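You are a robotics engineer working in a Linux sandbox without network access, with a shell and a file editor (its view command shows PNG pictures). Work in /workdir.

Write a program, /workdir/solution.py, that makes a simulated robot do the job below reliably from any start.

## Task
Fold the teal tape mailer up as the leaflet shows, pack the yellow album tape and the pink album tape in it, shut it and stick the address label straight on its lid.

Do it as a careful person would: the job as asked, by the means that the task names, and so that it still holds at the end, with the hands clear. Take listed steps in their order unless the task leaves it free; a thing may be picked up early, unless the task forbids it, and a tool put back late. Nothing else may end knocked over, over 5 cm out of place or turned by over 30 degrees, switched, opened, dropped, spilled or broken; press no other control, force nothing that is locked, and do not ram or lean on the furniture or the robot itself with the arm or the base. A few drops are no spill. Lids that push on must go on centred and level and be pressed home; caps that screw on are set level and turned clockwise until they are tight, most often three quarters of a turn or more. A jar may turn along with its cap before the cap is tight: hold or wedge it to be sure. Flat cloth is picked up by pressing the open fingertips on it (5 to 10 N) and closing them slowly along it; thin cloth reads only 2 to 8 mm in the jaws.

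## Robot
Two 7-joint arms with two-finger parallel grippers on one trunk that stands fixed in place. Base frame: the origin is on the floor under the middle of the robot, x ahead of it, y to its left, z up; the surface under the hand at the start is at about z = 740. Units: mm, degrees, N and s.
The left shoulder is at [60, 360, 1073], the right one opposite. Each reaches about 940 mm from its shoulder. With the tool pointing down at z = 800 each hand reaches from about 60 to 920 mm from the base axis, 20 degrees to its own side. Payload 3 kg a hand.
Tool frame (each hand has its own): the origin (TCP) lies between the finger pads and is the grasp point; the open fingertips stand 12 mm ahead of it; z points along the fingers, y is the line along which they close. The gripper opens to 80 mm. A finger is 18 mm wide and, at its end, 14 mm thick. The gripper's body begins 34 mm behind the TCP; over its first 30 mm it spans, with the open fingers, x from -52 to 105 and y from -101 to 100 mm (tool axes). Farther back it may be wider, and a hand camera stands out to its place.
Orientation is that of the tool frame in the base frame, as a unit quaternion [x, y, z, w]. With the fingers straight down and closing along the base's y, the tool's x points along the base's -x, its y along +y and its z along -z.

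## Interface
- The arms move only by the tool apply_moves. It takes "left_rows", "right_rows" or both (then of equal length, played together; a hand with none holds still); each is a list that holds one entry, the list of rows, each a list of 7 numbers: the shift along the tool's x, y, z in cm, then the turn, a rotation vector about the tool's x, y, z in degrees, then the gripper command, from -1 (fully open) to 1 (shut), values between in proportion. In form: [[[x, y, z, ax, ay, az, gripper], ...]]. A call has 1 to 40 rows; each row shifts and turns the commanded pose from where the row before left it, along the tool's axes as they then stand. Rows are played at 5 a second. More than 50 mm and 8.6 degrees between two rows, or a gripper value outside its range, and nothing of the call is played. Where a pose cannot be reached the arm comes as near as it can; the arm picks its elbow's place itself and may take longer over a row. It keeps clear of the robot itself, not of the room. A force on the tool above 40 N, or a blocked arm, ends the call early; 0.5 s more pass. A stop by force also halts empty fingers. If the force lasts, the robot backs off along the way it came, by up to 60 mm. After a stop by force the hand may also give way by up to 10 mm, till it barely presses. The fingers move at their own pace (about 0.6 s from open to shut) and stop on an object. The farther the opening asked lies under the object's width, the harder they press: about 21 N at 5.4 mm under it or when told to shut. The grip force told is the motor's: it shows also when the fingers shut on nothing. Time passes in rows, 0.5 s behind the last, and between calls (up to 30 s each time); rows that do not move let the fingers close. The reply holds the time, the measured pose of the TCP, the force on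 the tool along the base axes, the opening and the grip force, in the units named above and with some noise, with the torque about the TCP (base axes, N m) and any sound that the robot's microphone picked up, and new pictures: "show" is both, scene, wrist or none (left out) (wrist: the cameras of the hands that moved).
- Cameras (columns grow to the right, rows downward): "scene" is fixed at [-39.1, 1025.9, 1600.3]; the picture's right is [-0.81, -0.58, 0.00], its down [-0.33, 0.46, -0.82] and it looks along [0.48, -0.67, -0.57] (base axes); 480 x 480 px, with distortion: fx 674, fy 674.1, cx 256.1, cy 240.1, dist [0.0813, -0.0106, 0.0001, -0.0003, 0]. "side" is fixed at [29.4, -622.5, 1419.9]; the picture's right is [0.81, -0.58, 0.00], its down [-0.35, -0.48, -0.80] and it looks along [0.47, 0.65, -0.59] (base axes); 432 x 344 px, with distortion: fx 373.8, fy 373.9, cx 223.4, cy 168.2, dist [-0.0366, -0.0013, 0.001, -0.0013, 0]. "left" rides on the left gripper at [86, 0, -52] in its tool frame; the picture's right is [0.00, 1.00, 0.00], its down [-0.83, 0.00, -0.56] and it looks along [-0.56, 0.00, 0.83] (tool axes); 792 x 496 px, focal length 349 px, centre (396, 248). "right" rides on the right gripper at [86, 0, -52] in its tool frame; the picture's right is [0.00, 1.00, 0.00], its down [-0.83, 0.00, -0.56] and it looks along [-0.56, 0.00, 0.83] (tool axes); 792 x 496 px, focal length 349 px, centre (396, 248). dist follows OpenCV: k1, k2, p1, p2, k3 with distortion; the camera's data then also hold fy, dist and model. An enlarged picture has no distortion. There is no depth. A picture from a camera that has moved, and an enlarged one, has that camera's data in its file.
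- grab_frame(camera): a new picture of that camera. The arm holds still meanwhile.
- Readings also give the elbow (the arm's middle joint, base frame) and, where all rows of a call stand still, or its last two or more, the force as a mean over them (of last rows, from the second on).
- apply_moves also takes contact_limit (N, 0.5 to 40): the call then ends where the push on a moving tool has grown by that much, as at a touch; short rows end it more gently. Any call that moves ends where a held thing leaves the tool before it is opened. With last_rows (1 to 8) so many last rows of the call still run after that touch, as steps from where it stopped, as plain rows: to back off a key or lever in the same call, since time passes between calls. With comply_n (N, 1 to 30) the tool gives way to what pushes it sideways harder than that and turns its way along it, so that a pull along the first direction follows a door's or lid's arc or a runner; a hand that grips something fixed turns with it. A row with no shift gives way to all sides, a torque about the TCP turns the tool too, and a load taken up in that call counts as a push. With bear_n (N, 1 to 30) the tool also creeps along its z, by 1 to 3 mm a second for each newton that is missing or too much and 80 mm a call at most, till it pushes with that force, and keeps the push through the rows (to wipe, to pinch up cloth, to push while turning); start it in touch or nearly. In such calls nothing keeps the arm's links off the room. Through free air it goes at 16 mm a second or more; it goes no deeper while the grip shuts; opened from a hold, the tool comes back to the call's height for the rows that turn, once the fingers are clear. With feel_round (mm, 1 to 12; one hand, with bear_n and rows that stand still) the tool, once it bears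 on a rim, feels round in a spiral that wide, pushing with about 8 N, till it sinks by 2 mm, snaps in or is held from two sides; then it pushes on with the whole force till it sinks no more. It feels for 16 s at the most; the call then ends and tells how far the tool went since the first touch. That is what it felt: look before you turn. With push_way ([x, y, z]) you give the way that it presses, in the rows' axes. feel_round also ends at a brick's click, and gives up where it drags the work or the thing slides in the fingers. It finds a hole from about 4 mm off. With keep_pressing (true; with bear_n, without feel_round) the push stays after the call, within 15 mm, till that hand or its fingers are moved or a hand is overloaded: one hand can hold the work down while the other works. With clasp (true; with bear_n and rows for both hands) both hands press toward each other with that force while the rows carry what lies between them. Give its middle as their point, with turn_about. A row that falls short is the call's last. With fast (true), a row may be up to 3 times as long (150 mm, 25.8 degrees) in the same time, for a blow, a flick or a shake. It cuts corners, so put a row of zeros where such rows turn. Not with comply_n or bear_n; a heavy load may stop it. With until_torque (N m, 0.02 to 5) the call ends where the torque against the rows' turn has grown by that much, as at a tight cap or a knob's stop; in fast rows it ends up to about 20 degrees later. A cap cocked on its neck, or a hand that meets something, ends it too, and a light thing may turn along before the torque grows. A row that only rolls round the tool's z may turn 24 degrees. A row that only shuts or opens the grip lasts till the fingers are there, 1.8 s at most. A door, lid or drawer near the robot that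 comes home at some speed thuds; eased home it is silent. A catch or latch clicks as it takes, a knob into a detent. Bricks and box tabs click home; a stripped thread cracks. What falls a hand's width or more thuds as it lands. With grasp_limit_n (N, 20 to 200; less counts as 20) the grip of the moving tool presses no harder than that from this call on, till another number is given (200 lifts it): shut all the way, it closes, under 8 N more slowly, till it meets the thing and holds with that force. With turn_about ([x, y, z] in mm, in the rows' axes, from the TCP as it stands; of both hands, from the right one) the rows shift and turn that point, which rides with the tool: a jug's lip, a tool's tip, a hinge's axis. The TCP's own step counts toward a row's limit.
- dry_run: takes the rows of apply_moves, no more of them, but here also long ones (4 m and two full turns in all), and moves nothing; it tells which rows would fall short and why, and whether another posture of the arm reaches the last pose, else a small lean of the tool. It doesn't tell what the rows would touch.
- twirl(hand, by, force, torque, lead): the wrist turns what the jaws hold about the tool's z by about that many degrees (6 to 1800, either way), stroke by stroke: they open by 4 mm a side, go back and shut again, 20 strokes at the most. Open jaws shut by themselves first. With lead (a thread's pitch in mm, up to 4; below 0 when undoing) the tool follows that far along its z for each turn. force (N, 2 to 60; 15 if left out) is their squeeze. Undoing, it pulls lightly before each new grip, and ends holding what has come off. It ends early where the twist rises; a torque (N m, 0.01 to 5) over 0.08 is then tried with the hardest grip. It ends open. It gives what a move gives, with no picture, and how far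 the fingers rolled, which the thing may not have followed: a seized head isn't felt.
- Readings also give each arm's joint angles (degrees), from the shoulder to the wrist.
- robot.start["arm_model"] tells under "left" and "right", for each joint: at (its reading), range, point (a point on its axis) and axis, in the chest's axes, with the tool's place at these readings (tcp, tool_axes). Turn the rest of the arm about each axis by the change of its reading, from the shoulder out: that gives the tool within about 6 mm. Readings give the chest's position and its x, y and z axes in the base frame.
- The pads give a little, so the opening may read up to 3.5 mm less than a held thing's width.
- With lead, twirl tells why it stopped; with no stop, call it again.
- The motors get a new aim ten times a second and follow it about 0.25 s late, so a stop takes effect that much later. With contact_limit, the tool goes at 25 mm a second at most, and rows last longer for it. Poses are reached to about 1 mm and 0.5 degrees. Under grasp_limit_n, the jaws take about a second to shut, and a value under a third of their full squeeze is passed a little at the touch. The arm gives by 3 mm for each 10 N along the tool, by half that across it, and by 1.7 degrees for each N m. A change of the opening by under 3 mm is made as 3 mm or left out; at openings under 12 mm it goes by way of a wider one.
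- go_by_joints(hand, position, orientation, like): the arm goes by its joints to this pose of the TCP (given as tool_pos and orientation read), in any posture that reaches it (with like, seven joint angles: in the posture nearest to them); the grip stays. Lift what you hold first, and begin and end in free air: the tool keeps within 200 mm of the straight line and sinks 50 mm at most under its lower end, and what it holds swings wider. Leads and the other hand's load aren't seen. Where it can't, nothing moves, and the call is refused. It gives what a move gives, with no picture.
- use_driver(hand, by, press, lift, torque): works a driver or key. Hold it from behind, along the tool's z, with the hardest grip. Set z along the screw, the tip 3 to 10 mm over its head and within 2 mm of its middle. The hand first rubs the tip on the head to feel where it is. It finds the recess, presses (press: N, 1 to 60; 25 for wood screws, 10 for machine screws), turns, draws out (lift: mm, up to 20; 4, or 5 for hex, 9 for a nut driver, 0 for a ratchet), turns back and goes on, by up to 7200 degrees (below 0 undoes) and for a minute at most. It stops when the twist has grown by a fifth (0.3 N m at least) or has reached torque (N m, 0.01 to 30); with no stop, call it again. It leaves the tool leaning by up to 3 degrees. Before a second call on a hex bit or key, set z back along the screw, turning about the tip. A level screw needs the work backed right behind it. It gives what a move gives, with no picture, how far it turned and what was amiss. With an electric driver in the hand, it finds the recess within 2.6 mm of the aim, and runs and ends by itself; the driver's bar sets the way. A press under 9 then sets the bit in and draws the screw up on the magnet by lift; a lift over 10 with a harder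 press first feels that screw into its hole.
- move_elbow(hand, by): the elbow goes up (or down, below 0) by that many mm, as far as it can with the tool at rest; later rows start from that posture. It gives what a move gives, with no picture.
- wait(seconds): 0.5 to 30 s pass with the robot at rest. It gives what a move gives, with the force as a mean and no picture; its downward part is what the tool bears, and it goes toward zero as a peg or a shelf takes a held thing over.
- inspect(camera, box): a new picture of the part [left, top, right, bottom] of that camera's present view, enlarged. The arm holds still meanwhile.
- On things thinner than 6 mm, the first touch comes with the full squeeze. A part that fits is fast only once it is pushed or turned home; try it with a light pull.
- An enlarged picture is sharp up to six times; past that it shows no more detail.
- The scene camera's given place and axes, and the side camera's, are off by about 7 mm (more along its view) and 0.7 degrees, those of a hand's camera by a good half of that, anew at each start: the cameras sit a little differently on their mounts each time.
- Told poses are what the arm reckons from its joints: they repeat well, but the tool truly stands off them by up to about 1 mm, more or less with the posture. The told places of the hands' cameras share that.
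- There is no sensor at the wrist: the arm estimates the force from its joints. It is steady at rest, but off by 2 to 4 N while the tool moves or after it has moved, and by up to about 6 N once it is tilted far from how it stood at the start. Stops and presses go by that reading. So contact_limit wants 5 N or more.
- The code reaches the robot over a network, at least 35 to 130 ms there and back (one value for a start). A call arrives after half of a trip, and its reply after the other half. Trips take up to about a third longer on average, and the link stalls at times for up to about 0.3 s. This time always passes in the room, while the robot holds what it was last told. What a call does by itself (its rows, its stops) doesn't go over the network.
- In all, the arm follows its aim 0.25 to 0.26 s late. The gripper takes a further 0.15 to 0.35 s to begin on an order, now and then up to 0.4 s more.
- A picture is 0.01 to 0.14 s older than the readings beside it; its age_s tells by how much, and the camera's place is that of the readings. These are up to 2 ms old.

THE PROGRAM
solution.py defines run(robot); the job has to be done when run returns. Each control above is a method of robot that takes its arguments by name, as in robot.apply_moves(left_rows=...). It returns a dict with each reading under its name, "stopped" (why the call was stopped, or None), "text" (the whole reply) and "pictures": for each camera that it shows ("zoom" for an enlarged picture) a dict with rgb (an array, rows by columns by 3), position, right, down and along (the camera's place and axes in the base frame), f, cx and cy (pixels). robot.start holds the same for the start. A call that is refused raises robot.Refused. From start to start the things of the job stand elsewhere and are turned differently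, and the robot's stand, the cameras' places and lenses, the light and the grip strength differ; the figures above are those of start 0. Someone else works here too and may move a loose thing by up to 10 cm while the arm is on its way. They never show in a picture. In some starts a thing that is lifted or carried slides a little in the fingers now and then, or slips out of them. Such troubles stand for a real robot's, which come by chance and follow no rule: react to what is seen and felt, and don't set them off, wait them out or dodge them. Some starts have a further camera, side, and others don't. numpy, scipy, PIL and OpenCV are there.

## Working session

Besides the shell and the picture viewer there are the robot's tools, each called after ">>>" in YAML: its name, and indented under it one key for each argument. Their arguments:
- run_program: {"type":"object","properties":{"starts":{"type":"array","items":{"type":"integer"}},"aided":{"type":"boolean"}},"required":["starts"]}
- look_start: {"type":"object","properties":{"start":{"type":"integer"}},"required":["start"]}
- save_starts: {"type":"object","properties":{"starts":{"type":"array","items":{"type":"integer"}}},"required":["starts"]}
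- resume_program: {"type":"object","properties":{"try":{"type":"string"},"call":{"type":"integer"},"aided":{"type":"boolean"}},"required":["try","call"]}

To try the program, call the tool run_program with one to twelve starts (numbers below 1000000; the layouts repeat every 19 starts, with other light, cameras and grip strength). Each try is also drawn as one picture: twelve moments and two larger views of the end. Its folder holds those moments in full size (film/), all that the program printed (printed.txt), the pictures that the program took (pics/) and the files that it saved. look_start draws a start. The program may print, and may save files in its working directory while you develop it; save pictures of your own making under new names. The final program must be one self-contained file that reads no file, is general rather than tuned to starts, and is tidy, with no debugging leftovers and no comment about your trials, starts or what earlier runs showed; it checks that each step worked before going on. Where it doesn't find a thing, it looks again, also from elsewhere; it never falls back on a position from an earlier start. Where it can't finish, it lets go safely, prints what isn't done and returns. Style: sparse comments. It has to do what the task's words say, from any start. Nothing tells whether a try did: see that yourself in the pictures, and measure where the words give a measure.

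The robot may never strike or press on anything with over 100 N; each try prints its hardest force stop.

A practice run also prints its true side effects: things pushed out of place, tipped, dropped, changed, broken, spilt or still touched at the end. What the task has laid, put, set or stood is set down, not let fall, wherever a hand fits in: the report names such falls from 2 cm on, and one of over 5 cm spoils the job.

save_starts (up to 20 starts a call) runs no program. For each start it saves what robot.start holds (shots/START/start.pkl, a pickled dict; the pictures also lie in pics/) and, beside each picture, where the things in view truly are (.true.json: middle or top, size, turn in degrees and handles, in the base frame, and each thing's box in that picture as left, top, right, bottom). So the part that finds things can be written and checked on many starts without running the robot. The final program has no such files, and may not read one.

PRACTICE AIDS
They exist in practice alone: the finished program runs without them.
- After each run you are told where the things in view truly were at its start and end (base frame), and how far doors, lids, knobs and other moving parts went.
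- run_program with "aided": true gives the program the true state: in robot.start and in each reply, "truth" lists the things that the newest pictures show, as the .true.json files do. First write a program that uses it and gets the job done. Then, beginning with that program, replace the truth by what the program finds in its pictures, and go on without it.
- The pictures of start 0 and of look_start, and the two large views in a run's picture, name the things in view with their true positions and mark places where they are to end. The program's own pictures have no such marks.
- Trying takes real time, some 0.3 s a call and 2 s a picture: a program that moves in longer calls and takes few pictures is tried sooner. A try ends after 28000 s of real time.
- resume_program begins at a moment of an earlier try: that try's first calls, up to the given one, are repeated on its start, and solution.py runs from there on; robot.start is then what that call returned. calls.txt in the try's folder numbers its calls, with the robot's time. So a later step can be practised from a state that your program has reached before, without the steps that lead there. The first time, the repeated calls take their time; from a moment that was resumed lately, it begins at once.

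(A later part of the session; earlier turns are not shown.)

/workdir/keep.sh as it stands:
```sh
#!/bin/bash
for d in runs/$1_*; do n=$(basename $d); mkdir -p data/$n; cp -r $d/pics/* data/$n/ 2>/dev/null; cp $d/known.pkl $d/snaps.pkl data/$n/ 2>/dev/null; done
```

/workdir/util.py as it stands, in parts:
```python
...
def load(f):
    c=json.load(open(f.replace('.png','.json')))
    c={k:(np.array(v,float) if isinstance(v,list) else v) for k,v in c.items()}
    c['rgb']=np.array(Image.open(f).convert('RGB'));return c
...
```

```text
truly, parts that move: teal tape mailer left back ear turns from 90 (shut) to 0 (open) degrees: 0 at the start, 0 to 127.1 on the way, 89.5 at the end; teal tape mailer left outer wall turns from 90 (shut) to 0 (open) degrees: -0 at the start, -0 to 90.4 on the way, 89.6 at the end; teal tape mailer back wall turns from 90 (shut) to 0 (open) degrees: -0 at the start, -0 to 136.4 on the way, 90.9 at the end; teal tape mailer left wall top turns from 90 (shut) to 0 (open) degrees: 0 at the start, 0 to 99.1 on the way, 83.1 at the end; teal tape mailer left inner wall turns from 90 (shut) to 0 (open) degrees: 0 at the start, 0 to 113.9 on the way, 96.2 at the end; teal tape mailer left front ear turns from 90 (shut) to 0 (open) degrees: -0 at the start, -0.7 to 151.4 on the way, 89.5 at the end; teal tape mailer left lid wing turns from 90 (shut) to 0 (open) degrees: 0 at the start, -7.2 to 172 on the way, 96.7 at the end; teal tape mailer right inner wall turns from 90 (shut) to 0 (open) degrees: 0 at the start, 0 to 119.7 on the way, 95.1 at the end
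Trying again: the tape is not in the right hand.
end t511 box(1,-2,1) y-0 t0 liw=96 llw=97 lwt=83 riw=95 rlw=96 rwt=84 ~A(3,-19,63)y-90t2 ~P(-0,-4,28)y91t0 ~Y(4,-1,11)y90t0

start 94: the program ran to its end; ended at 486 s after 203 calls; force stops 0; side effects: none; picture: runs/086_start94/film.png
truly, at the start (base frame, mm): teal tape mailer middle [437.0, -33.0, 741.0], turned -88.0 degrees; yellow album tape middle [592.0, -350.0, 783.0], turned 69.0 degrees; teal tape mailer inside top [441.0, -33.0, 743.0], turned -88.0 degrees; pink album tape middle [527.0, -325.0, 783.0], turned 69.0 degrees; address label middle [462.0, 344.0, 815.0], turned -112.0 degrees; teal tape mailer left lid wing middle [606.0, 74.0, 741.0], turned to 0.0 degrees (shut 90.0, open 0.0); teal tape mailer left back ear middle [518.0, 80.0, 741.0], turned to 0.0 degrees (shut 90.0, open 0.0); tape holder middle [560.0, -337.0, 751.0], turned 69.0 degrees; teal tape mailer tuck flap middle [691.0, -22.0, 741.0], turned to -0.0 degrees (shut 90.0, open 0.0); teal tape mailer right inner wall middle [445.0, -219.0, 741.0], turned to 0.0 degrees (shut 90.0, open 0.0); teal tape mailer lid middle [609.0, -26.0, 741.0], turned to -0.0 degrees (shut 90.0, open 0.0); teal tape mailer right wall top middle [443.0, -186.0, 741.0], turned to 0.0 degrees (shut 90.0, open 0.0); preamp tube middle [520.0, -507.0, 780.0], turned -90.0 degrees; teal tape mailer back wall middle [524.0, -29.0, 741.0], turned to -0.0 degrees (shut 90.0, open 0.0); teal tape mailer right outer wall middle [442.0, -152.0, 741.0], turned to -0.0 degrees (shut 90.0, open 0.0); power tube middle [585.0, -507.0, 794.0], turned -90.0 degrees
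truly, at the end (base frame, mm): teal tape mailer middle [438.0, 4.0, 741.0], turned -90.0 degrees; teal tape mailer inside top [442.0, 4.0, 743.0], turned -90.0 degrees; pink album tape middle [435.0, 4.0, 751.0], turned 91.0 degrees; address label middle [439.0, -16.0, 802.0], turned -90.0 degrees; teal tape mailer left wall top middle [438.0, 89.0, 803.0], turned to 86.8 degrees (shut 90.0, open 0.0); teal tape mailer right wall top middle [439.0, -81.0, 803.0], turned to 80.2 degrees (shut 90.0, open 0.0); label feeder middle [497.0, 329.0, 777.0], turned -112.0 degrees; teal tape mailer left outer wall middle [438.0, 92.0, 772.0], turned to 89.6 degrees (shut 90.0, open 0.0); teal tape mailer left front ear middle [406.0, 89.0, 771.0], turned to 89.5 degrees (shut 90.0, open 0.0); teal tape mailer left lid wing middle [439.0, 78.0, 778.0], turned to 97.8 degrees (shut 90.0, open 0.0); teal tape mailer left inner wall middle [438.0, 85.0, 773.0], turned to 92.5 degrees (shut 90.0, open 0.0); teal tape mailer right outer wall middle [439.0, -85.0, 772.0], turned to 89.6 degrees (shut 90.0, open 0.0); teal tape mailer right front ear middle [407.0, -82.0, 771.0], turned to 89.5 degrees (shut 90.0, open 0.0); teal tape mailer right lid wing middle [440.0, -71.0, 778.0], turned to 97.0 degrees (shut 90.0, open 0.0); teal tape mailer right inner wall middle [439.0, -78.0, 774.0], turned to 99.0 degrees (shut 90.0, open 0.0); teal tape mailer left back ear middle [469.0, 89.0, 770.0], turned to 89.5 degrees (shut 90.0, open 0.0)
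truly, parts that move: teal tape mailer left lid wing turns from 90 (shut) to 0 (open) degrees: 0 at the start, -7.4 to 168.3 on the way, 97.8 at the end; teal tape mailer left back ear turns from 90 (shut) to 0 (open) degrees: 0 at the start, 0 to 132.9 on the way, 89.5 at the end; teal tape mailer tuck flap turns from 90 (shut) to 0 (open) degrees: -0 at the start, -0.3 to 106.8 on the way, 88.1 at the end; teal tape mailer right inner wall turns from 90 (shut) to 0 (open) degrees: 0 at the start, 0 to 116.9 on the way, 99 at the end; teal tape mailer lid turns from 90 (shut) to 0 (open) degrees: -0 at the start, -7.9 to 91.5 on the way, 91.5 at the end; teal tape mailer right wall top turns from 90 (shut) to 0 (open) degrees: 0 at the start, 0 to 80.4 on the way, 80.2 at the end; teal tape mailer back wall turns from 90 (shut) to 0 (open) degrees: -0 at the start, -0 to 136.3 on the way, 90.9 at the end; teal tape mailer right outer wall turns from 90 (shut) to 0 (open) degrees: -0 at the start, -0.9 to 99.7 on the way, 89.6 at the end
end t485 box(-0,1,1) y-0 t0 liw=92 llw=98 lwt=87 riw=99 rlw=97 rwt=80 ~A(0,-19,62)y-90t2 ~P(-3,1,11)y91t0 ~Y(18,1,28)y90t0
```

```bash
cd /workdir; ./keep.sh 086; for s in 67 68 82 89; do echo == $s; sed -n '/ck tray/,/ck packed/p' runs/086_start$s/trace.txt | cut -c1-170 | head -24; done
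```

```text
== 67
[ck tray #92]
  > the mailer 0.76 (472,-6,0) err(-0.6,1.2,0.2)
  > the holder with the tapes 1.00 (596,-379,94) err(2.6,1.3,0.4)
  > close tapes 1.00 1.00 (597,-381,94) err(0.5,0.5,0.3)
tape #99 t256 R(159,-371,64.5) F(1,-0,-0) w16.6 box(1,-1,1) y-0 t0 rlw=4
  > follow mailer 0.57 (472,-7,0) err(-0.6,0.5,0.1)
  ! 105 stopped in row 5 (right hand): the force on the tool changed by as much as was asked; the 
in #105 t266 R(6,1,61.5) F(-0,-2,-2) w16.1 box(1,-1,1) y-0 t0 lid=-4 liw=96 lwt=83 riw=99 rwt=80 ~Y(26,-2,36)y90t53
out #108 t274 R(-78,-273,324.6) F(1,1,-0) w80.0 box(1,-1,1) y-0 t0 lid=-4 liw=96 lwt=83 rlw=4 rwt=80 ~Y(16,-2,11)y89t0
  > tape in -0.05
  > the mailer 0.76 (473,-6,0) err(-0.4,1.3,0.2)
  > the holder with the tapes 0.86 (614,-366,91)
  > close tapes 0.59 0.56 (614,-371,94)
again: the tapes have been moved #116 t280 L(-77,196,325.1) F(-1,0,-3) w80.0 R(97,-361,150.5) F(-1,-0,-1) w45.0 box(0,-1,1) y-0 t0 lwt=83 rlw=4 ~Y(15,-2,11)y89t0
  > the holder with the tapes 0.84 (614,-366,91)
  > close tapes 0.59 0.60 (614,-369,94)
again: the tapes have been moved #124 t294 L(-77,196,325.1) F(-0,-0,-4) w80.0 R(97,-361,150.0) F(0,-0,-1) w45.0 box(0,-1,1) y-0 t0 lwt=83 rlw=4 ~Y(15,-2,11)y89t0
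  > the holder with the tapes 0.84 (615,-366,91)
  > close tapes 0.61 0.62 (620,-367,93)
again: the tapes have been moved #132 t307 L(-77,196,325.1) F(-2,-0,-3) w80.0 R(97,-362,150.1) F(-1,-0,-1) w45.0 box(0,-1,1) y-0 t0 lwt=83 rlw=4 ~Y(15,-2,11)y89t0
fail #132 t307 L(-77,196,325.1) F(-2,-0,-3) w80.0 R(97,-362,150.1) F(-1,-0,-1) w45.0 box(0,-1,1) y-0 t0 lwt=83 rlw=4 ~Y(15,-2,11)y89t0
== 68
[ck tray #97]
  > the mailer 0.63 (442,90,0) err(1.9,-0.4,0.3)
  > the holder with the tapes 1.00 (520,-295,-41) err(-1.6,-0.4,-0.3)
  > close tapes 1.00 0.89 (519,-295,-41) err(-0.2,-0.0,-0.2)
tape #104 t258 R(99,-359,64.2) F(0,0,-0) w16.5 box(-2,0,1) y-0 t0 rlw=6
  > follow mailer 0.52 (441,89,0) err(1.2,-1.4,0.4)
in #110 t267 R(10,-0,54.5) F(-0,1,2) w16.5 box(-2,0,1) y-0 t0 lid=-6 liw=87 lwt=92 riw=99 rwt=80 ~Y(22,1,37)y90t55
out #113 t275 R(-49,-274,325.2) F(-1,-0,-0) w79.9 box(-2,0,1) y-0 t0 lid=-6 liw=87 lwt=92 rlw=6 rwt=80 ~Y(0,1,11)y91t0
  > tape in -0.02
  > the mailer 0.62 (442,90,0) err(2.1,-0.5,0.3)
  > the holder with the tapes 1.00 (504,-281,-41)
  > close tapes 0.19 0.84 (508,-285,-41)
again: the tapes have been moved #121 t282 L(-46,197,324.6) F(1,-0,1) w79.9 R(32,-397,149.7) F(-1,0,-1) w44.9 box(-2,0,1) y-0 t0 ~Y(-0,1,11)y91t0
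  > the holder with the tapes 1.00 (504,-281,-40)
  > close tapes 0.18 0.80 (506,-283,-41)
again: the tapes have been moved #129 t297 L(-46,197,324.5) F(-0,-0,0) w79.9 R(32,-398,149.2) F(-2,1,-0) w44.9 box(-2,0,1) y-0 t0 ~Y(-0,1,11)y91t0
  > the holder with the tapes 1.00 (521,-295,-41)
  > close tapes 1.09 0.76 (519,-295,-41)
again: the tapes have been moved #137 t311 L(-46,197,324.5) F(0,-1,0) w79.9 R(32,-412,150.3) F(-1,-0,0) w44.9 box(-2,0,1) y-0 t0 ~Y(-0,1,11)y91t0
fail #137 t311 L(-46,197,324.5) F(0,-1,0) w79.9 R(32,-412,150.3) F(-1,-0,0) w44.9 box(-2,0,1) y-0 t0 ~Y(-0,1,11)y91t0
== 82
[ck tray #93]
  > the mailer 0.61 (440,47,0) err(0.4,0.2,0.0)
  > the holder with the tapes 0.85 (581,-309,-20) err(-0.6,0.0,0.2)
  > close tapes 1.04 0.95 (580,-309,-20) err(0.0,0.5,0.1)
tape #100 t252 R(151,-323,63.7) F(1,-2,3) w16.6 box(-0,-0,1) y-0 t0 riw=98 rwt=82
  > follow mailer 0.47 (440,45,0) err(0.3,-1.8,0.3)
in #106 t262 R(10,-1,54.2) F(1,1,0) w16.6 box(1,-0,2) y-0 t1 liw=96 lwt=84 riw=98 rwt=82 ~Y(22,-1,37)y-90t124
out #109 t270 R(-46,-276,325.4) F(-0,-2,0) w79.7 box(1,-0,2) y-0 t1 liw=96 lwt=84 riw=98 rwt=82 ~Y(22,-1,37)y-90t124
  > tape in -0.10
  > the mailer 0.62 (442,47,0) err(1.1,-0.2,0.2)
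  > the holder with the tapes 0.85 (582,-308,-21)
  > close tapes 1.09 0.74 (582,-310,-20)
again: the tapes have been moved #117 t276 L(-46,195,325.2) F(-0,-1,-1) w80.0 R(90,-388,149.9) F(0,-1,-0) w44.5 box(-1,0,2) y-0 t1 liw=96 lwt=84 riw=98 rwt=82 ~Y(20,-1,37
  > the holder with the tapes 0.85 (581,-308,-21)
  > close tapes 1.11 0.72 (581,-310,-20)
again: the tapes have been moved #125 t291 L(-46,195,325.2) F(0,0,0) w80.0 R(90,-388,150.1) F(2,0,0) w44.5 box(-1,0,2) y-0 t1 liw=96 lwt=84 riw=98 rwt=82 ~Y(20,-1,37)y-90
  > the holder with the tapes 0.93 (581,-308,-21)
  > close tapes 1.10 0.68 (582,-310,-20)
again: the tapes have been moved #133 t306 L(-46,195,325.2) F(2,0,0) w80.0 R(90,-388,150.3) F(2,0,1) w44.5 box(-1,0,2) y-0 t1 liw=96 lwt=84 riw=98 rwt=82 ~Y(20,-1,37)y-90
fail #133 t306 L(-46,195,325.2) F(2,0,0) w80.0 R(90,-388,150.3) F(2,0,1) w44.5 box(-1,0,2) y-0 t1 liw=96 lwt=84 riw=98 rwt=82 ~Y(20,-1,37)y-90t124
== 89
[ck tray #95]
  > the mailer 0.62 (442,42,-0) err(0.7,2.2,-0.3)
  > the holder with the tapes 1.00 (569,-382,19) err(1.4,1.6,0.7)
  > close tapes 1.15 0.96 (568,-381,19) err(1.1,2.1,0.6)
tape #102 t250 R(140,-455,63.7) F(-0,1,0) w16.7 box(-1,-2,1) y0 t0
  > follow mailer 0.47 (441,41,-1) err(-0.1,1.1,-0.5)
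in #108 t260 R(10,1,55.3) F(-2,2,-1) w16.7 box(0,-2,2) y0 t0 lid=-2 liw=96 lwt=83 riw=95 rwt=84 ~Y(24,-2,37)y90t54
out #111 t268 R(-45,-275,325.0) F(-1,-1,1) w79.6 box(1,-2,1) y0 t0 lid=-2 liw=96 lwt=83 rwt=84 ~Y(3,-2,11)y90t0
  > tape in -0.04
  > the mailer 0.62 (445,42,-0) err(1.7,2.1,-0.4)
  > the holder with the tapes 1.00 (569,-382,19)
  > close tapes 1.15 1.00 (569,-382,19)
tape #120 t278 R(116,-390,64.4) F(-0,1,0) w16.7 box(-2,-2,1) y0 t0 ~Y(0,-2,11)y90t0
  ! 121 stopped in row 5 (right hand): the held thing left the tool; the commanded pose is now the
again: the tape is not in the right hand #122 t283 L(-51,195,325.0) F(0,-0,-2) w79.9 R(84,-389,150.6) F(0,0,-1) w0.0 box(-2,-2,1) y0 t0 lwt=83 ~Y(0,-2,11)y90t0
  > the holder with the tapes 1.00 (568,-382,19)
  > close tapes 1.14 1.00 (567,-382,19)
tape #131 t299 R(114,-390,64.7) F(-0,-1,1) w16.7 box(-2,-2,1) y0 t0 ~Y(0,-2,11)y90t0
  > follow mailer 0.40 (444,41,-1) err(0.9,0.9,-0.6)
in #137 t308 R(-4,-1,67.3) F(-1,2,-3) w16.7 box(-2,-2,1) y0 t0 lid=-2 liw=96 lwt=83 riw=95 rwt=84 ~P(11,-2,52)y89t46 ~Y(0,-2,11)y90t0
out #140 t316 R(-48,-274,325.2) F(-0,-0,1) w79.9 box(-2,-2,1) y0 t0 lid=-2 liw=96 lwt=83 rwt=84 ~P(-3,-4,28)y90t0 ~Y(1,-1,11)y90t0
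  > tape in -0.10
[ck packed #142]
```

```bash
cd /workdir; echo == 72; sed -n '/ck handed/,$p' runs/086_start72/trace.txt | cut -c1-200; grep -B2 -A1 "  !" runs/086_start72/trace.txt | head -8 | cut -c1-200; echo == 88; sed -n '/ck packed/,$p' runs/086_start88/trace.txt | cut -c1-170; echo == 68;  grep -B2 -A2 "  !" runs/086_start68/trace.txt | cut -c1-200
```

```text
== 72
[ck handed #44]
slid #45 t108 L(-60,69,24.3) F(-1,0,0) w2.8 box(0,0,3) y0 t1 bw=70 fw=78 lbe=74
be #46 t112 R(61,-105,38.5) F(-1,-2,2) w80.0 box(0,0,2) y0 t1 bw=70 fw=79 lbe=74
be1 #47 t113 R(-5,-91,39.2) F(1,-3,1) w60.2 box(-1,0,2) y0 t1 fw=79 lbe=74 rbe=67
be140 #48 t118 R(35,-71,44.1) F(-1,-2,-0) w0.0 box(1,0,3) y1 t1 bw=72 fw=78 lbe=74 rbe=133
bef #50 t123 R(1,-110,89.4) F(0,0,-2) w0.0 box(0,0,3) y0 t1 fw=78 lbe=74 rbe=75
fe #51 t126 R(-27,-66,38.6) F(-1,-3,1) w0.0 box(1,0,3) y1 t1 bw=72 fw=78 lbe=74 rbe=75 rfe=143
fef #53 t131 R(1,-110,90.0) F(-1,1,-1) w0.0 box(0,0,3) y0 t1 fw=79 lbe=74 rbe=75 rfe=81
  ! 54 right hand short row 2 (row 2: joint 5, 6 at its end (1 is at the shoulder); short by 9.0 mm and 4.0 degrees)
fail #54 t132 L(-54,69,46.1) F(-1,2,-0) w2.8 R(-7,-129,116.9) F(0,0,0) w0.0 box(2,0,14) y0 t12 fw=75 lbe=74 rbe=75 rfe=81
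  ! 55 right hand short row 5 (row 5: joint 5, 6 at its end (1 is at the shoulder); short by 8.0 mm and 1.0 degrees)
scoop #25 t46 R(-52,-59,115.0) F(-1,-0,-1) w44.5 box(13,-1,38) y0 t37 bw=34 fw=5 lid=3
pinch #26 t49 L(101,21,8.1) F(-1,3,20) w80.0 R(-58,-60,90.6) F(8,3,1) w2.8 box(9,-1,36) y0 t32 bw=28 fw=20 lid=4
  ! 28 stopped in row 9 (right hand): the force on the tool passed its limit at 40 N (the reading
stood #28 t53 L(100,21,7.5) F(-3,-0,3) w80.0 R(-57,-60,32.9) F(-1,2,2) w2.8 box(-1,-1,2) y0 t0 fw=89
--
fe #51 t126 R(-27,-66,38.6) F(-1,-3,1) w0.0 box(1,0,3) y1 t1 bw=72 fw=78 lbe=74 rbe=75 rfe=143
fef #53 t131 R(1,-110,90.0) F(-1,1,-1) w0.0 box(0,0,3) y0 t1 fw=79 lbe=74 rbe=75 rfe=81
  ! 54 right hand short row 2 (row 2: joint 5, 6 at its end (1 is at the shoulder); short by 9.0 mm and 4.0 degrees)
== 88
[ck packed #129]
  > the mailer 0.67 (484,143,0) err(1.8,-1.0,-0.5)
take #133 t305 L(-57,56,45.8) F(-1,2,-1) w2.9 box(0,1,1) y-0 t0 liw=96 lwt=83 riw=96 ~P(17,-1,28)y-90t180 ~Y(-10,1,11)y-90t180
wpinch #134 t311 R(57,-114,126.0) F(0,-0,-0) w2.9 box(0,1,2) y-0 t0 liw=96 lwt=83 rwt=83 ~P(17,-1,28)y-90t180 ~Y(-10,1,12)y-90t180
w90 #135 t316 R(20,-77,126.6) F(-0,1,3) w2.9 box(0,1,2) y-0 t0 liw=96 lwt=83 riw=96 rlw=89 rwt=83 ~P(17,-1,29)y-90t180 ~Y(-10,1,12)y-90t180
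wpre #136 t320 R(68,-130,133.6) F(-2,0,-0) w27.9 box(0,1,2) y-0 t0 liw=96 lwt=83 rlw=47 rwt=83 ~P(17,-0,28)y-90t180 ~Y(-10,1,12)y-90t180
wing #137 t322 R(55,-59,126.1) F(-2,1,0) w50.2 box(1,2,2) y1 t0 lid=-3 liw=96 lwt=83 rlw=124 rwt=83 ~P(18,1,28)y-89t180 ~Y(-9,2,11)y-89t180
wsq #138 t325 R(55,-58,125.9) F(-1,0,0) w7.9 box(1,2,2) y1 t0 liw=96 lwt=83 rlw=167 rwt=83 ~P(18,1,28)y-89t180 ~Y(-9,2,12)y-89t180
woff #140 t332 R(-0,-150,219.2) F(-1,2,-0) w19.8 box(0,1,2) y-0 t0 liw=96 lwt=83 rlw=96 ~P(17,-0,28)y-90t180 ~Y(-10,1,12)y-90t180
slid #141 t334 L(-56,56,45.9) F(-0,-1,-1) w2.9 box(1,1,2) y0 t0 liw=96 lwt=83 rlw=96 ~P(18,-1,29)y-90t180 ~Y(-9,1,12)y-90t180
lean #142 t338 R(-0,-89,61.3) F(0,-6,13) w79.6 box(1,1,1) y0 t0 liw=96 lwt=83 riw=96 rlw=96 rwt=83 ~P(18,-1,28)y-90t180 ~Y(-9,1,11)y-90t180
let go #143 t340 box(1,2,1) y0 t0 lwt=83 riw=96 rlw=96 rwt=83 ~P(18,0,28)y-90t180 ~Y(-9,2,11)y-90t180
[ck fold_wing #144]
wpinch #145 t345 L(56,113,125.9) F(1,0,-2) w2.9 box(1,2,1) y0 t0 lwt=83 riw=96 rlw=96 rwt=83 ~P(18,0,28)y-90t180 ~Y(-9,2,11)y-90t180
w90 #146 t350 L(21,79,126.8) F(1,6,0) w2.9 box(0,2,2) y1 t0 liw=96 llw=91 lwt=83 riw=96 rlw=96 rwt=83 ~P(18,1,29)y-89t180 ~Y(-10,2,12)y-90t180
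wpre #147 t354 L(68,129,134.1) F(0,0,-2) w27.9 box(1,2,1) y0 t0 llw=48 lwt=83 riw=96 rlw=96 rwt=83 ~P(18,0,28)y-90t180 ~Y(-9,2,11)y-90t180
wing #148 t356 L(55,58,125.9) F(1,-0,-2) w50.2 box(1,2,1) y0 t0 lid=-3 llw=133 lwt=83 riw=96 rlw=96 rwt=83 ~P(18,1,28)y-90t180 ~Y(-9,2,11)y-90t180
wsq #149 t360 L(54,58,126.2) F(2,-0,-3) w7.7 box(1,2,1) y0 t0 llw=169 lwt=83 riw=96 rlw=96 rwt=83 ~P(18,1,28)y-90t180 ~Y(-9,2,11)y-90t180
woff #151 t367 L(-1,150,220.3) F(0,-1,-1) w20.0 box(1,3,1) y0 t0 llw=98 riw=96 rlw=96 rwt=83 ~P(18,1,28)y-90t180 ~Y(-9,3,11)y-90t180
[ck crease_tuck #152]
tuck #153 t372 L(55,30,190.5) F(-1,1,-0) w2.9 box(1,3,1) y0 t0 lid=2 llw=98 riw=96 rlw=96 rwt=83 ~P(18,1,28)y-90t180 ~Y(-9,3,11)y-90t180
bent #154 t378 L(51,30,185.6) F(-0,1,1) w79.6 box(1,3,1) y0 t0 llw=98 riw=96 rlw=96 rwt=83 tuck=27 ~P(18,1,28)y-90t180 ~Y(-9,3,11)y-90t180
palm #155 t382 L(19,29,131.9) F(1,1,3) w79.9 box(1,3,1) y0 t0 llw=98 lwt=83 riw=96 rlw=96 rwt=83 tuck=84 ~P(18,1,28)y-90t180 ~Y(-9,3,11)y-90t180
creased #157 t386 L(17,30,244.5) F(-0,0,1) w79.6 box(1,3,1) y0 t0 llw=98 riw=96 rlw=96 rwt=83 tuck=46 ~P(18,1,28)y-90t180 ~Y(-9,3,11)y-90t180
[ck shut_lid #158]
c48 #159 t392 L(-26,28,115.2) F(-3,2,4) w79.9 box(1,3,1) y0 t0 lid=49 llw=98 lwt=83 riw=96 rlw=96 rwt=83 tuck=99 ~P(18,1,28)y-90t180 ~Y(-9,3,11)y-90t180
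c68 #160 t394 L(-35,28,92.5) F(-0,4,26) w80.1 box(1,4,1) y1 t0 lid=60 llw=98 lwt=83 riw=96 rlw=96 rwt=83 tuck=106 ~P(18,2,28)y-89t180 ~Y(-9,3,11)y-89t180
  ! 161 stopped in row 6 (left hand): the force on the tool passed its limit at 51 N (the readings
shut #162 t398 L(-51,26,67.0) F(-4,3,25) w79.2 box(4,5,1) y2 t0 lid=88 llw=98 riw=96 rlw=96 rwt=83 tuck=29 ~P(21,4,28)y-89t180 ~Y(-6,5,11)y-89t180
closed #167 t411 box(4,6,1) y2 t0 lid=53 llw=98 lwt=83 riw=96 rlw=96 rwt=83 tuck=44 ~P(21,4,28)y-89t180 ~Y(-6,5,11)y-89t180
  > the mailer 0.38 (480,68,2) err(-1.9,-1.6,-0.5)
  > the mailer 0.46 (480,69,2) err(-1.6,-1.4,-0.2)
  > the mailer 0.51 (481,68,2) err(-1.2,-2.4,-0.4)
fail #181 t420 L(-83,274,325.0) F(-1,-0,0) w79.6 R(-83,-196,324.9) F(0,-0,0) w79.6 box(4,6,1) y2 t0 lid=53 llw=98 lwt=83 riw=96 rlw=96 rwt=83 tuck=44 ~P(21,4,28)y-89t180 
== 68
press #86 t228 L(-0,91,20.3) F(-3,-7,21) w15.2 box(0,3,1) y1 t0 tab(80.7,3.2)o89.9 liw=110 lwt=69 riw=99 rwt=80
press #87 t230 L(-0,91,20.2) F(-3,-3,29) w14.9 box(0,3,1) y1 t0 tab(80.7,3.2)o89.9 liw=110 lwt=69 riw=99 rwt=80
  ! 88 stopped in row 4 (left hand): the force on the tool passed its limit at 40 N (the readings
press #89 t233 L(1,90,17.7) F(-2,-5,32) w14.2 box(0,2,2) y1 t0 tab(81.5,0.7)o89.6 liw=87 lwt=93 riw=99 rwt=80
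slid #94 t241 R(-57,-56,41.3) F(-1,1,1) w3.0 box(0,0,3) y0 t1 bw=89 lid=-6 liw=87 riw=99 rlw=6 rwt=80
```

```bash
cd /workdir; python3 - <<'E'
import pickle
L=pickle.load(open('runs/086_start72/log.pkl','rb'))
for i,(k,kw,o) in enumerate(L):
    if k=='apply_moves' and 46<o['clock']<56: print(i,o['clock'],o['right_tool_pos'],o['right_force'],o['right_moment'],o['right_grip_force'],o['right_joint angles'],o['text'].split('\n')[-1][:200])
E
grep -h "^c48\|^c68" runs/08[1236]*/trace.txt | cut -c1-130 | sed 's/lwt=[0-9]* //;s/rwt=[0-9]* //;s/riw=[0-9]* //;s/liw=[0-9]* //'; grep -h "^in #\|^out #" runs/08[36]*/trace.txt | sed 's/lwt=[0-9]* //;s/rwt=[0-9]* //;s/riw=[0-9]* //;s/liw=[0-9]* //;s/out #.*box/out box/' | cut -c1-150
```

```text
16 46.2 [321.2, -108.0, 864.8] [-1.5, 0.0, -0.5] [-0.04, 0.12, -0.1] 1.2 [-11.7, -9.9, 58.5, 162.8, -86.8, 19.4, 47.9] chest axes: [[1.0, -0.0001, 0.0002], [0.0001, 1.0, -0.0001], [-0.0002, 0.0001, 1.0]]
17 48.8 [315.5, -107.5, 840.3] [8.1, 1.7, 1.1] [-0.17, -0.16, -0.03] 39.0 [-12.5, 0.3, 60.9, 161.2, -96.5, 29.3, 57.2] chest axes: [[1.0, 0.0, 0.0001], [0.0, 1.0, -0.0001], [-0.0001, 0.0001, 1.0]]
18 50.5 [323.2, -108.4, 801.7] [-3.0, 2.8, 3.2] [-0.13, -0.29, 0.08] 39.1 [-28.8, 22.7, 59.2, 156.3, -60.4, 22.6, 4.0] chest axes: [[1.0, 0.0, 0.0004], [0.0, 1.0, -0.0001], [-0.0004, 0.0001, 1.0]]
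19 52.7 [322.8, -109.1, 784.9] [-0.3, 1.8, 1.5] [-0.46, -0.04, -0.06] 38.8 [-23.1, 25.6, 52.2, 154.7, -67.2, 22.0, 9.1] stopped in row 9 (right hand): the force on the tool passed its limit at 40 N (the readings are from after the stop); the commanded pose is now the measured one
20 54.8 [323.7, -108.3, 787.6] [-0.2, 0.2, 0.5] [0.06, -0.23, 0.14] 39.2 [-23.8, 25.1, 53.2, 154.8, -66.0, 22.1, 8.1] stops so far: 1, the hardest at 40 N
c48 #143 t381 L(-26,28,115.0) F(-2,0,5) w79.8 box(0,0,1) y0 t0 lid=49 llw=99 rlw=97 tuck=102 ~P(18,1,28)y-90t
c68 #144 t382 L(-35,28,84.3) F(-1,2,5) w79.8 box(0,0,1) y0 t0 lid=68 llw=99 rlw=97 tuck=109 ~P(18,1,28)y-90t1
c48 #146 t386 L(-26,28,114.7) F(-2,1,3) w79.9 box(1,1,1) y0 t0 lid=50 llw=98 rlw=98 tuck=101 ~P(-5,4,28)y86t0
c68 #147 t387 L(-36,28,83.9) F(-3,-1,1) w79.9 box(1,1,1) y0 t0 lid=67 llw=98 rlw=98 tuck=106 ~P(-5,4,28)y86t0
c48 #142 t363 L(-25,27,114.5) F(-4,-1,3) w80.1 box(1,1,1) y0 t0 lid=49 llw=98 rlw=98 tuck=101 ~P(11,0,28)y-90
c68 #143 t364 L(-35,27,83.7) F(-3,1,0) w80.1 box(1,1,1) y0 t0 lid=68 llw=98 rlw=98 tuck=107 ~P(11,0,28)y-90t1
c48 #147 t387 L(-25,28,114.7) F(-5,0,5) w80.1 box(0,3,1) y0 t0 lid=48 llw=99 rlw=99 tuck=102 ~P(3,5,28)y91t0 
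c68 #148 t388 L(-35,28,83.9) F(-4,-1,5) w80.1 box(0,3,1) y0 t0 lid=67 llw=99 rlw=99 tuck=107 ~P(3,5,28)y91t0 
c48 #153 t388 L(-26,28,115.1) F(-4,-1,4) w80.0 box(1,1,1) y0 t0 lid=48 llw=97 rlw=97 tuck=100 ~P(8,-12,28)y-9
c68 #154 t390 L(-35,28,83.3) F(-4,-0,1) w80.0 box(1,1,1) y0 t0 lid=67 llw=97 rlw=97 tuck=107 ~P(8,-12,28)y-90
c48 #156 t394 L(-25,28,115.4) F(-2,-0,3) w79.8 box(0,2,1) y0 t0 lid=48 llw=98 rlw=97 tuck=102 ~P(13,3,28)y-89
c68 #157 t396 L(-35,28,84.1) F(-2,-0,2) w80.0 box(0,2,1) y0 t0 lid=67 llw=98 rlw=97 tuck=109 ~P(13,3,28)y-89t
c48 #153 t387 L(-26,28,114.7) F(-3,1,4) w80.0 box(-1,1,1) y0 t0 lid=48 llw=97 rlw=97 tuck=104 ~P(10,1,28)y89t0 ~Y(6,
c68 #154 t389 L(-35,28,83.5) F(-2,0,1) w80.0 box(-1,1,1) y0 t0 lid=67 llw=97 rlw=97 tuck=110 ~P(10,1,28)y89t0 ~Y(6,2
c48 #153 t389 L(-26,27,115.1) F(-3,3,5) w80.1 box(0,3,1) y0 t0 lid=51 llw=97 rlw=96 tuck=100 ~P(5,7,28)y88t0 
c68 #154 t391 L(-35,28,83.7) F(-2,-1,4) w80.1 box(0,3,1) y0 t0 lid=68 llw=97 rlw=96 tuck=107 ~P(5,7,28)y88t0 
c48 #153 t395 L(-25,28,114.1) F(-2,-1,2) w80.0 box(12,4,1) y4 t0 lid=51 llw=96 rlw=96 tuck=83 ~P(-5,7,28)y97
c68 #154 t397 L(-34,28,84.0) F(-2,-1,-0) w79.9 box(22,6,1) y5 t0 lid=70 llw=96 rlw=96 tuck=69 ~P(4,8,28)y97t
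c48 #159 t396 L(-26,28,115.2) F(-2,4,4) w79.9 box(0,1,1) y0 t0 lid=50 llw=97 rlw=97 tuck=101 ~P(11,2,28)y-92t
c68 #160 t398 L(-35,28,84.1) F(-1,4,3) w79.9 box(0,1,1) y0 t0 lid=67 llw=97 rlw=97 tuck=108 ~P(11,2,28)y-92t1
c48 #159 t392 L(-25,27,114.8) F(-2,-4,4) w80.0 box(1,0,1) y0 t0 lid=48 llw=97 rlw=98 tuck=102 ~P(-4,4,28)y89
c68 #160 t393 L(-34,28,83.9) F(-2,-3,2) w80.0 box(1,0,1) y0 t0 lid=67 llw=97 rlw=98 tuck=109 ~P(-4,4,28)y89t
c48 #159 t393 L(-26,28,114.5) F(-3,1,2) w80.0 box(0,0,1) y0 t0 lid=50 llw=97 rlw=99 tuck=101 ~P(9,3,28)y-92t1
c68 #160 t395 L(-35,28,83.7) F(-3,1,2) w80.0 box(0,0,1) y0 t0 lid=67 llw=97 rlw=99 tuck=108 ~P(9,3,28)y-92t18
c48 #158 t401 L(-26,28,115.0) F(-2,-1,3) w79.9 box(-1,3,1) y0 t0 lid=48 llw=99 rlw=100 tuck=102 ~P(17,1,28)y-
c68 #159 t402 L(-36,28,83.9) F(-5,1,2) w79.9 box(-1,3,1) y0 t0 lid=67 llw=99 rlw=100 tuck=107 ~P(17,1,28)y-89
c48 #158 t398 L(-26,27,114.8) F(-2,-2,4) w80.0 box(-1,1,1) y0 t0 lid=48 llw=97 rlw=98 tuck=103 ~P(8,3,28)y89t
c68 #159 t399 L(-35,28,83.5) F(-1,-1,7) w80.0 box(-1,1,1) y0 t0 lid=67 llw=97 rlw=98 tuck=110 ~P(8,4,28)y89t0
c48 #159 t392 L(-26,28,115.2) F(-3,2,4) w79.9 box(1,3,1) y0 t0 lid=49 llw=98 rlw=96 tuck=99 ~P(18,1,28)y-90t1
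c68 #160 t394 L(-35,28,92.5) F(-0,4,26) w80.1 box(1,4,1) y1 t0 lid=60 llw=98 rlw=96 tuck=106 ~P(18,2,28)y-89t
c48 #172 t413 L(-26,28,113.6) F(-4,0,1) w79.9 box(0,0,1) y0 t0 lid=49 llw=97 rlw=96 tuck=103 ~P(-1,-2,28)y91t
c68 #173 t414 L(-35,28,83.4) F(-2,0,-1) w79.9 box(0,0,1) y0 t0 lid=68 llw=97 rlw=96 tuck=108 ~P(-1,-2,28)y91t
c48 #159 t398 L(-26,28,115.0) F(-3,-0,2) w80.0 box(0,4,1) y0 t0 lid=48 llw=98 rlw=97 tuck=101 ~P(-4,5,11)y90t
c68 #160 t400 L(-35,29,83.3) F(-0,1,1) w80.0 box(1,5,1) y0 t0 lid=68 llw=98 rlw=97 tuck=107 ~P(-4,5,11)y90t0 
in #103 t259 R(10,-0,54.7) F(1,-1,-2) w16.8 box(0,0,3) y-0 t1 ~Y(22,0,38)y90t54
out box(2,0,1) y-0 t0 ~Y(10,0,11)y89t0
in #121 t287 R(-5,1,67.6) F(1,-2,-2) w16.8 box(-1,0,1) y-0 t0 ~P(8,1,53)y90t47 ~Y(7,0,11)y89t0
out box(-1,0,1) y-0 t0 ~P(3,5,28)y88t0 ~Y(6,0,11)y89t0
in #102 t263 R(10,-1,54.3) F(-2,-1,0) w16.7 box(0,-2,1) y-0 t0 lid=-4 ~Y(22,-0,37)y90t54
out box(0,-2,1) y-0 t0 lid=-4 rlw=6 ~Y(9,-0,11)y89t0
in #120 t292 R(-6,1,69.0) F(-2,0,6) w16.6 box(0,-2,1) y-0 t0 lid=-4 ~P(11,1,51)y90t46 ~Y(9,-0,11)y89t0
out box(0,-2,1) y-0 t0 lid=-4 rlw=6 ~P(-16,2,28)y94t0 ~Y(12,-0,11)y88t0
in #105 t266 R(6,1,61.5) F(-0,-2,-2) w16.1 box(1,-1,1) y-0 t0 lid=-4 ~Y(26,-2,36)y90t53
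out box(1,-1,1) y-0 t0 lid=-4 rlw=4 ~Y(16,-2,11)y89t0
in #110 t267 R(10,-0,54.5) F(-0,1,2) w16.5 box(-2,0,1) y-0 t0 lid=-6 ~Y(22,1,37)y90t55
out box(-2,0,1) y-0 t0 lid=-6 rlw=6 ~Y(0,1,11)y91t0
in #106 t265 R(10,-0,54.5) F(-0,0,0) w16.7 box(1,-1,2) y-0 t1 ~Y(22,-1,37)y-90t124
out box(2,-1,1) y1 t0 ~Y(7,-2,11)y-87t180
in #124 t293 R(-5,-1,66.5) F(-0,-1,-1) w16.7 box(-1,-1,1) y0 t0 ~P(9,-1,52)y-91t133 ~Y(4,-2,11)y-88t180
out box(-1,-1,1) y0 t0 ~P(10,0,28)y-92t180 ~Y(4,-2,11)y-88t180
in #106 t261 R(10,-0,54.8) F(-2,-0,4) w16.6 box(-1,-2,1) y-0 t0 lid=-6 ~Y(22,-1,37)y90t57
out box(-1,-2,1) y-0 t0 lid=-6 rlw=6 ~Y(2,-1,11)y90t0
in #124 t288 R(-5,-1,67.3) F(-2,0,4) w16.6 box(-2,-2,1) y-0 t0 lid=-6 ~P(9,-1,52)y90t48 ~Y(1,-1,11)y90t0
out box(-2,-2,1) y-0 t0 lid=-6 rlw=6 ~P(-6,3,28)y90t0 ~Y(2,-1,11)y89t0
in #106 t262 R(10,0,54.4) F(-2,1,-2) w16.5 box(0,-1,2) y-0 t1 ~Y(22,-0,37)y-90t126
out box(2,-1,1) y-0 t0 ~Y(9,-0,11)y-91t180
in #124 t290 R(-4,1,67.4) F(-1,1,-2) w16.5 box(-1,-1,1) y-1 t0 ~P(9,2,52)y-90t134 ~Y(6,0,11)y-92t180
out box(-1,-1,1) y-1 t0 ~P(9,2,28)y-92t180 ~Y(6,0,11)y-92t180
in #106 t262 R(10,-1,54.2) F(1,1,0) w16.6 box(1,-0,2) y-0 t1 ~Y(22,-1,37)y-90t124
out box(1,-0,2) y-0 t1 ~Y(22,-1,37)y-90t124
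in #105 t269 R(11,0,54.3) F(2,-2,2) w16.6 box(-1,0,1) y-1 t0 lid=-4 ~Y(22,-2,37)y-90t124
out box(0,0,1) y-1 t0 lid=-4 llw=4 ~Y(-4,-2,11)y-90t180
in #123 t298 R(-4,0,67.3) F(1,-1,0) w16.4 box(-3,-0,1) y-0 t0 lid=-4 ~P(12,-2,48)y-90t133 ~Y(-8,-1,11)y-90t180
out box(-1,-0,1) y1 t0 lid=-4 llw=4 ~P(17,-2,28)y-89t180 ~Y(-15,-1,11)y-91t180
in #105 t264 R(7,1,58.7) F(-2,0,0) w16.5 box(-1,-1,1) y-0 t0 lid=-6 ~Y(23,-0,36)y90t54
out box(-1,-1,1) y-0 t0 lid=-6 rlw=7 ~Y(10,-0,11)y89t0
in #123 t293 R(-5,0,67.2) F(-2,1,0) w16.8 box(-1,-1,1) y-0 t0 lid=-6 ~P(10,-1,52)y90t46 ~Y(10,0,11)y89t0
out box(-1,-1,1) y-0 t0 lid=-6 rlw=7 ~P(8,2,28)y89t0 ~Y(10,0,11)y89t0
in #106 t263 R(10,-1,54.1) F(-0,-0,0) w16.7 box(1,1,2) y-0 t0 lid=-2 ~Y(22,1,37)y-90t124
out box(1,1,1) y-0 t0 lid=-2 ~Y(-4,1,11)y-90t180
in #124 t290 R(-4,0,67.3) F(0,2,-0) w16.7 box(-2,1,1) y-0 t0 lid=-2 ~P(10,-0,52)y-90t133 ~Y(-7,1,11)y-90t180
out box(-0,1,1) y1 t0 ~P(18,-1,28)y-90t180 ~Y(-10,1,11)y-90t180
in #108 t260 R(10,1,55.3) F(-2,2,-1) w16.7 box(0,-2,2) y0 t0 lid=-2 ~Y(24,-2,37)y90t54
out box(1,-2,1) y0 t0 lid=-2 ~Y(3,-2,11)y90t0
in #137 t308 R(-4,-1,67.3) F(-1,2,-3) w16.7 box(-2,-2,1) y0 t0 lid=-2 ~P(11,-2,52)y89t46 ~Y(0,-2,11)y90t0
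out box(-2,-2,1) y0 t0 lid=-2 ~P(-3,-4,28)y90t0 ~Y(1,-1,11)y90t0
in #106 t264 R(10,0,54.3) F(-2,-3,-1) w16.6 box(-2,-0,1) y-0 t0 lid=-5 ~P(21,1,37)y90t56
out box(-2,-0,1) y-0 t0 lid=-5 rlw=5 ~P(-5,1,11)y90t0
in #124 t292 R(-5,-0,67.3) F(-1,-2,1) w16.6 box(-2,-0,1) y0 t0 lid=-5 ~P(-5,1,11)y90t0 ~Y(9,-0,52)y90t48
out box(-2,-0,1) y0 t0 lid=-5 rlw=5 ~P(-5,1,11)y90t0 ~Y(16,-0,28)y90t0
```

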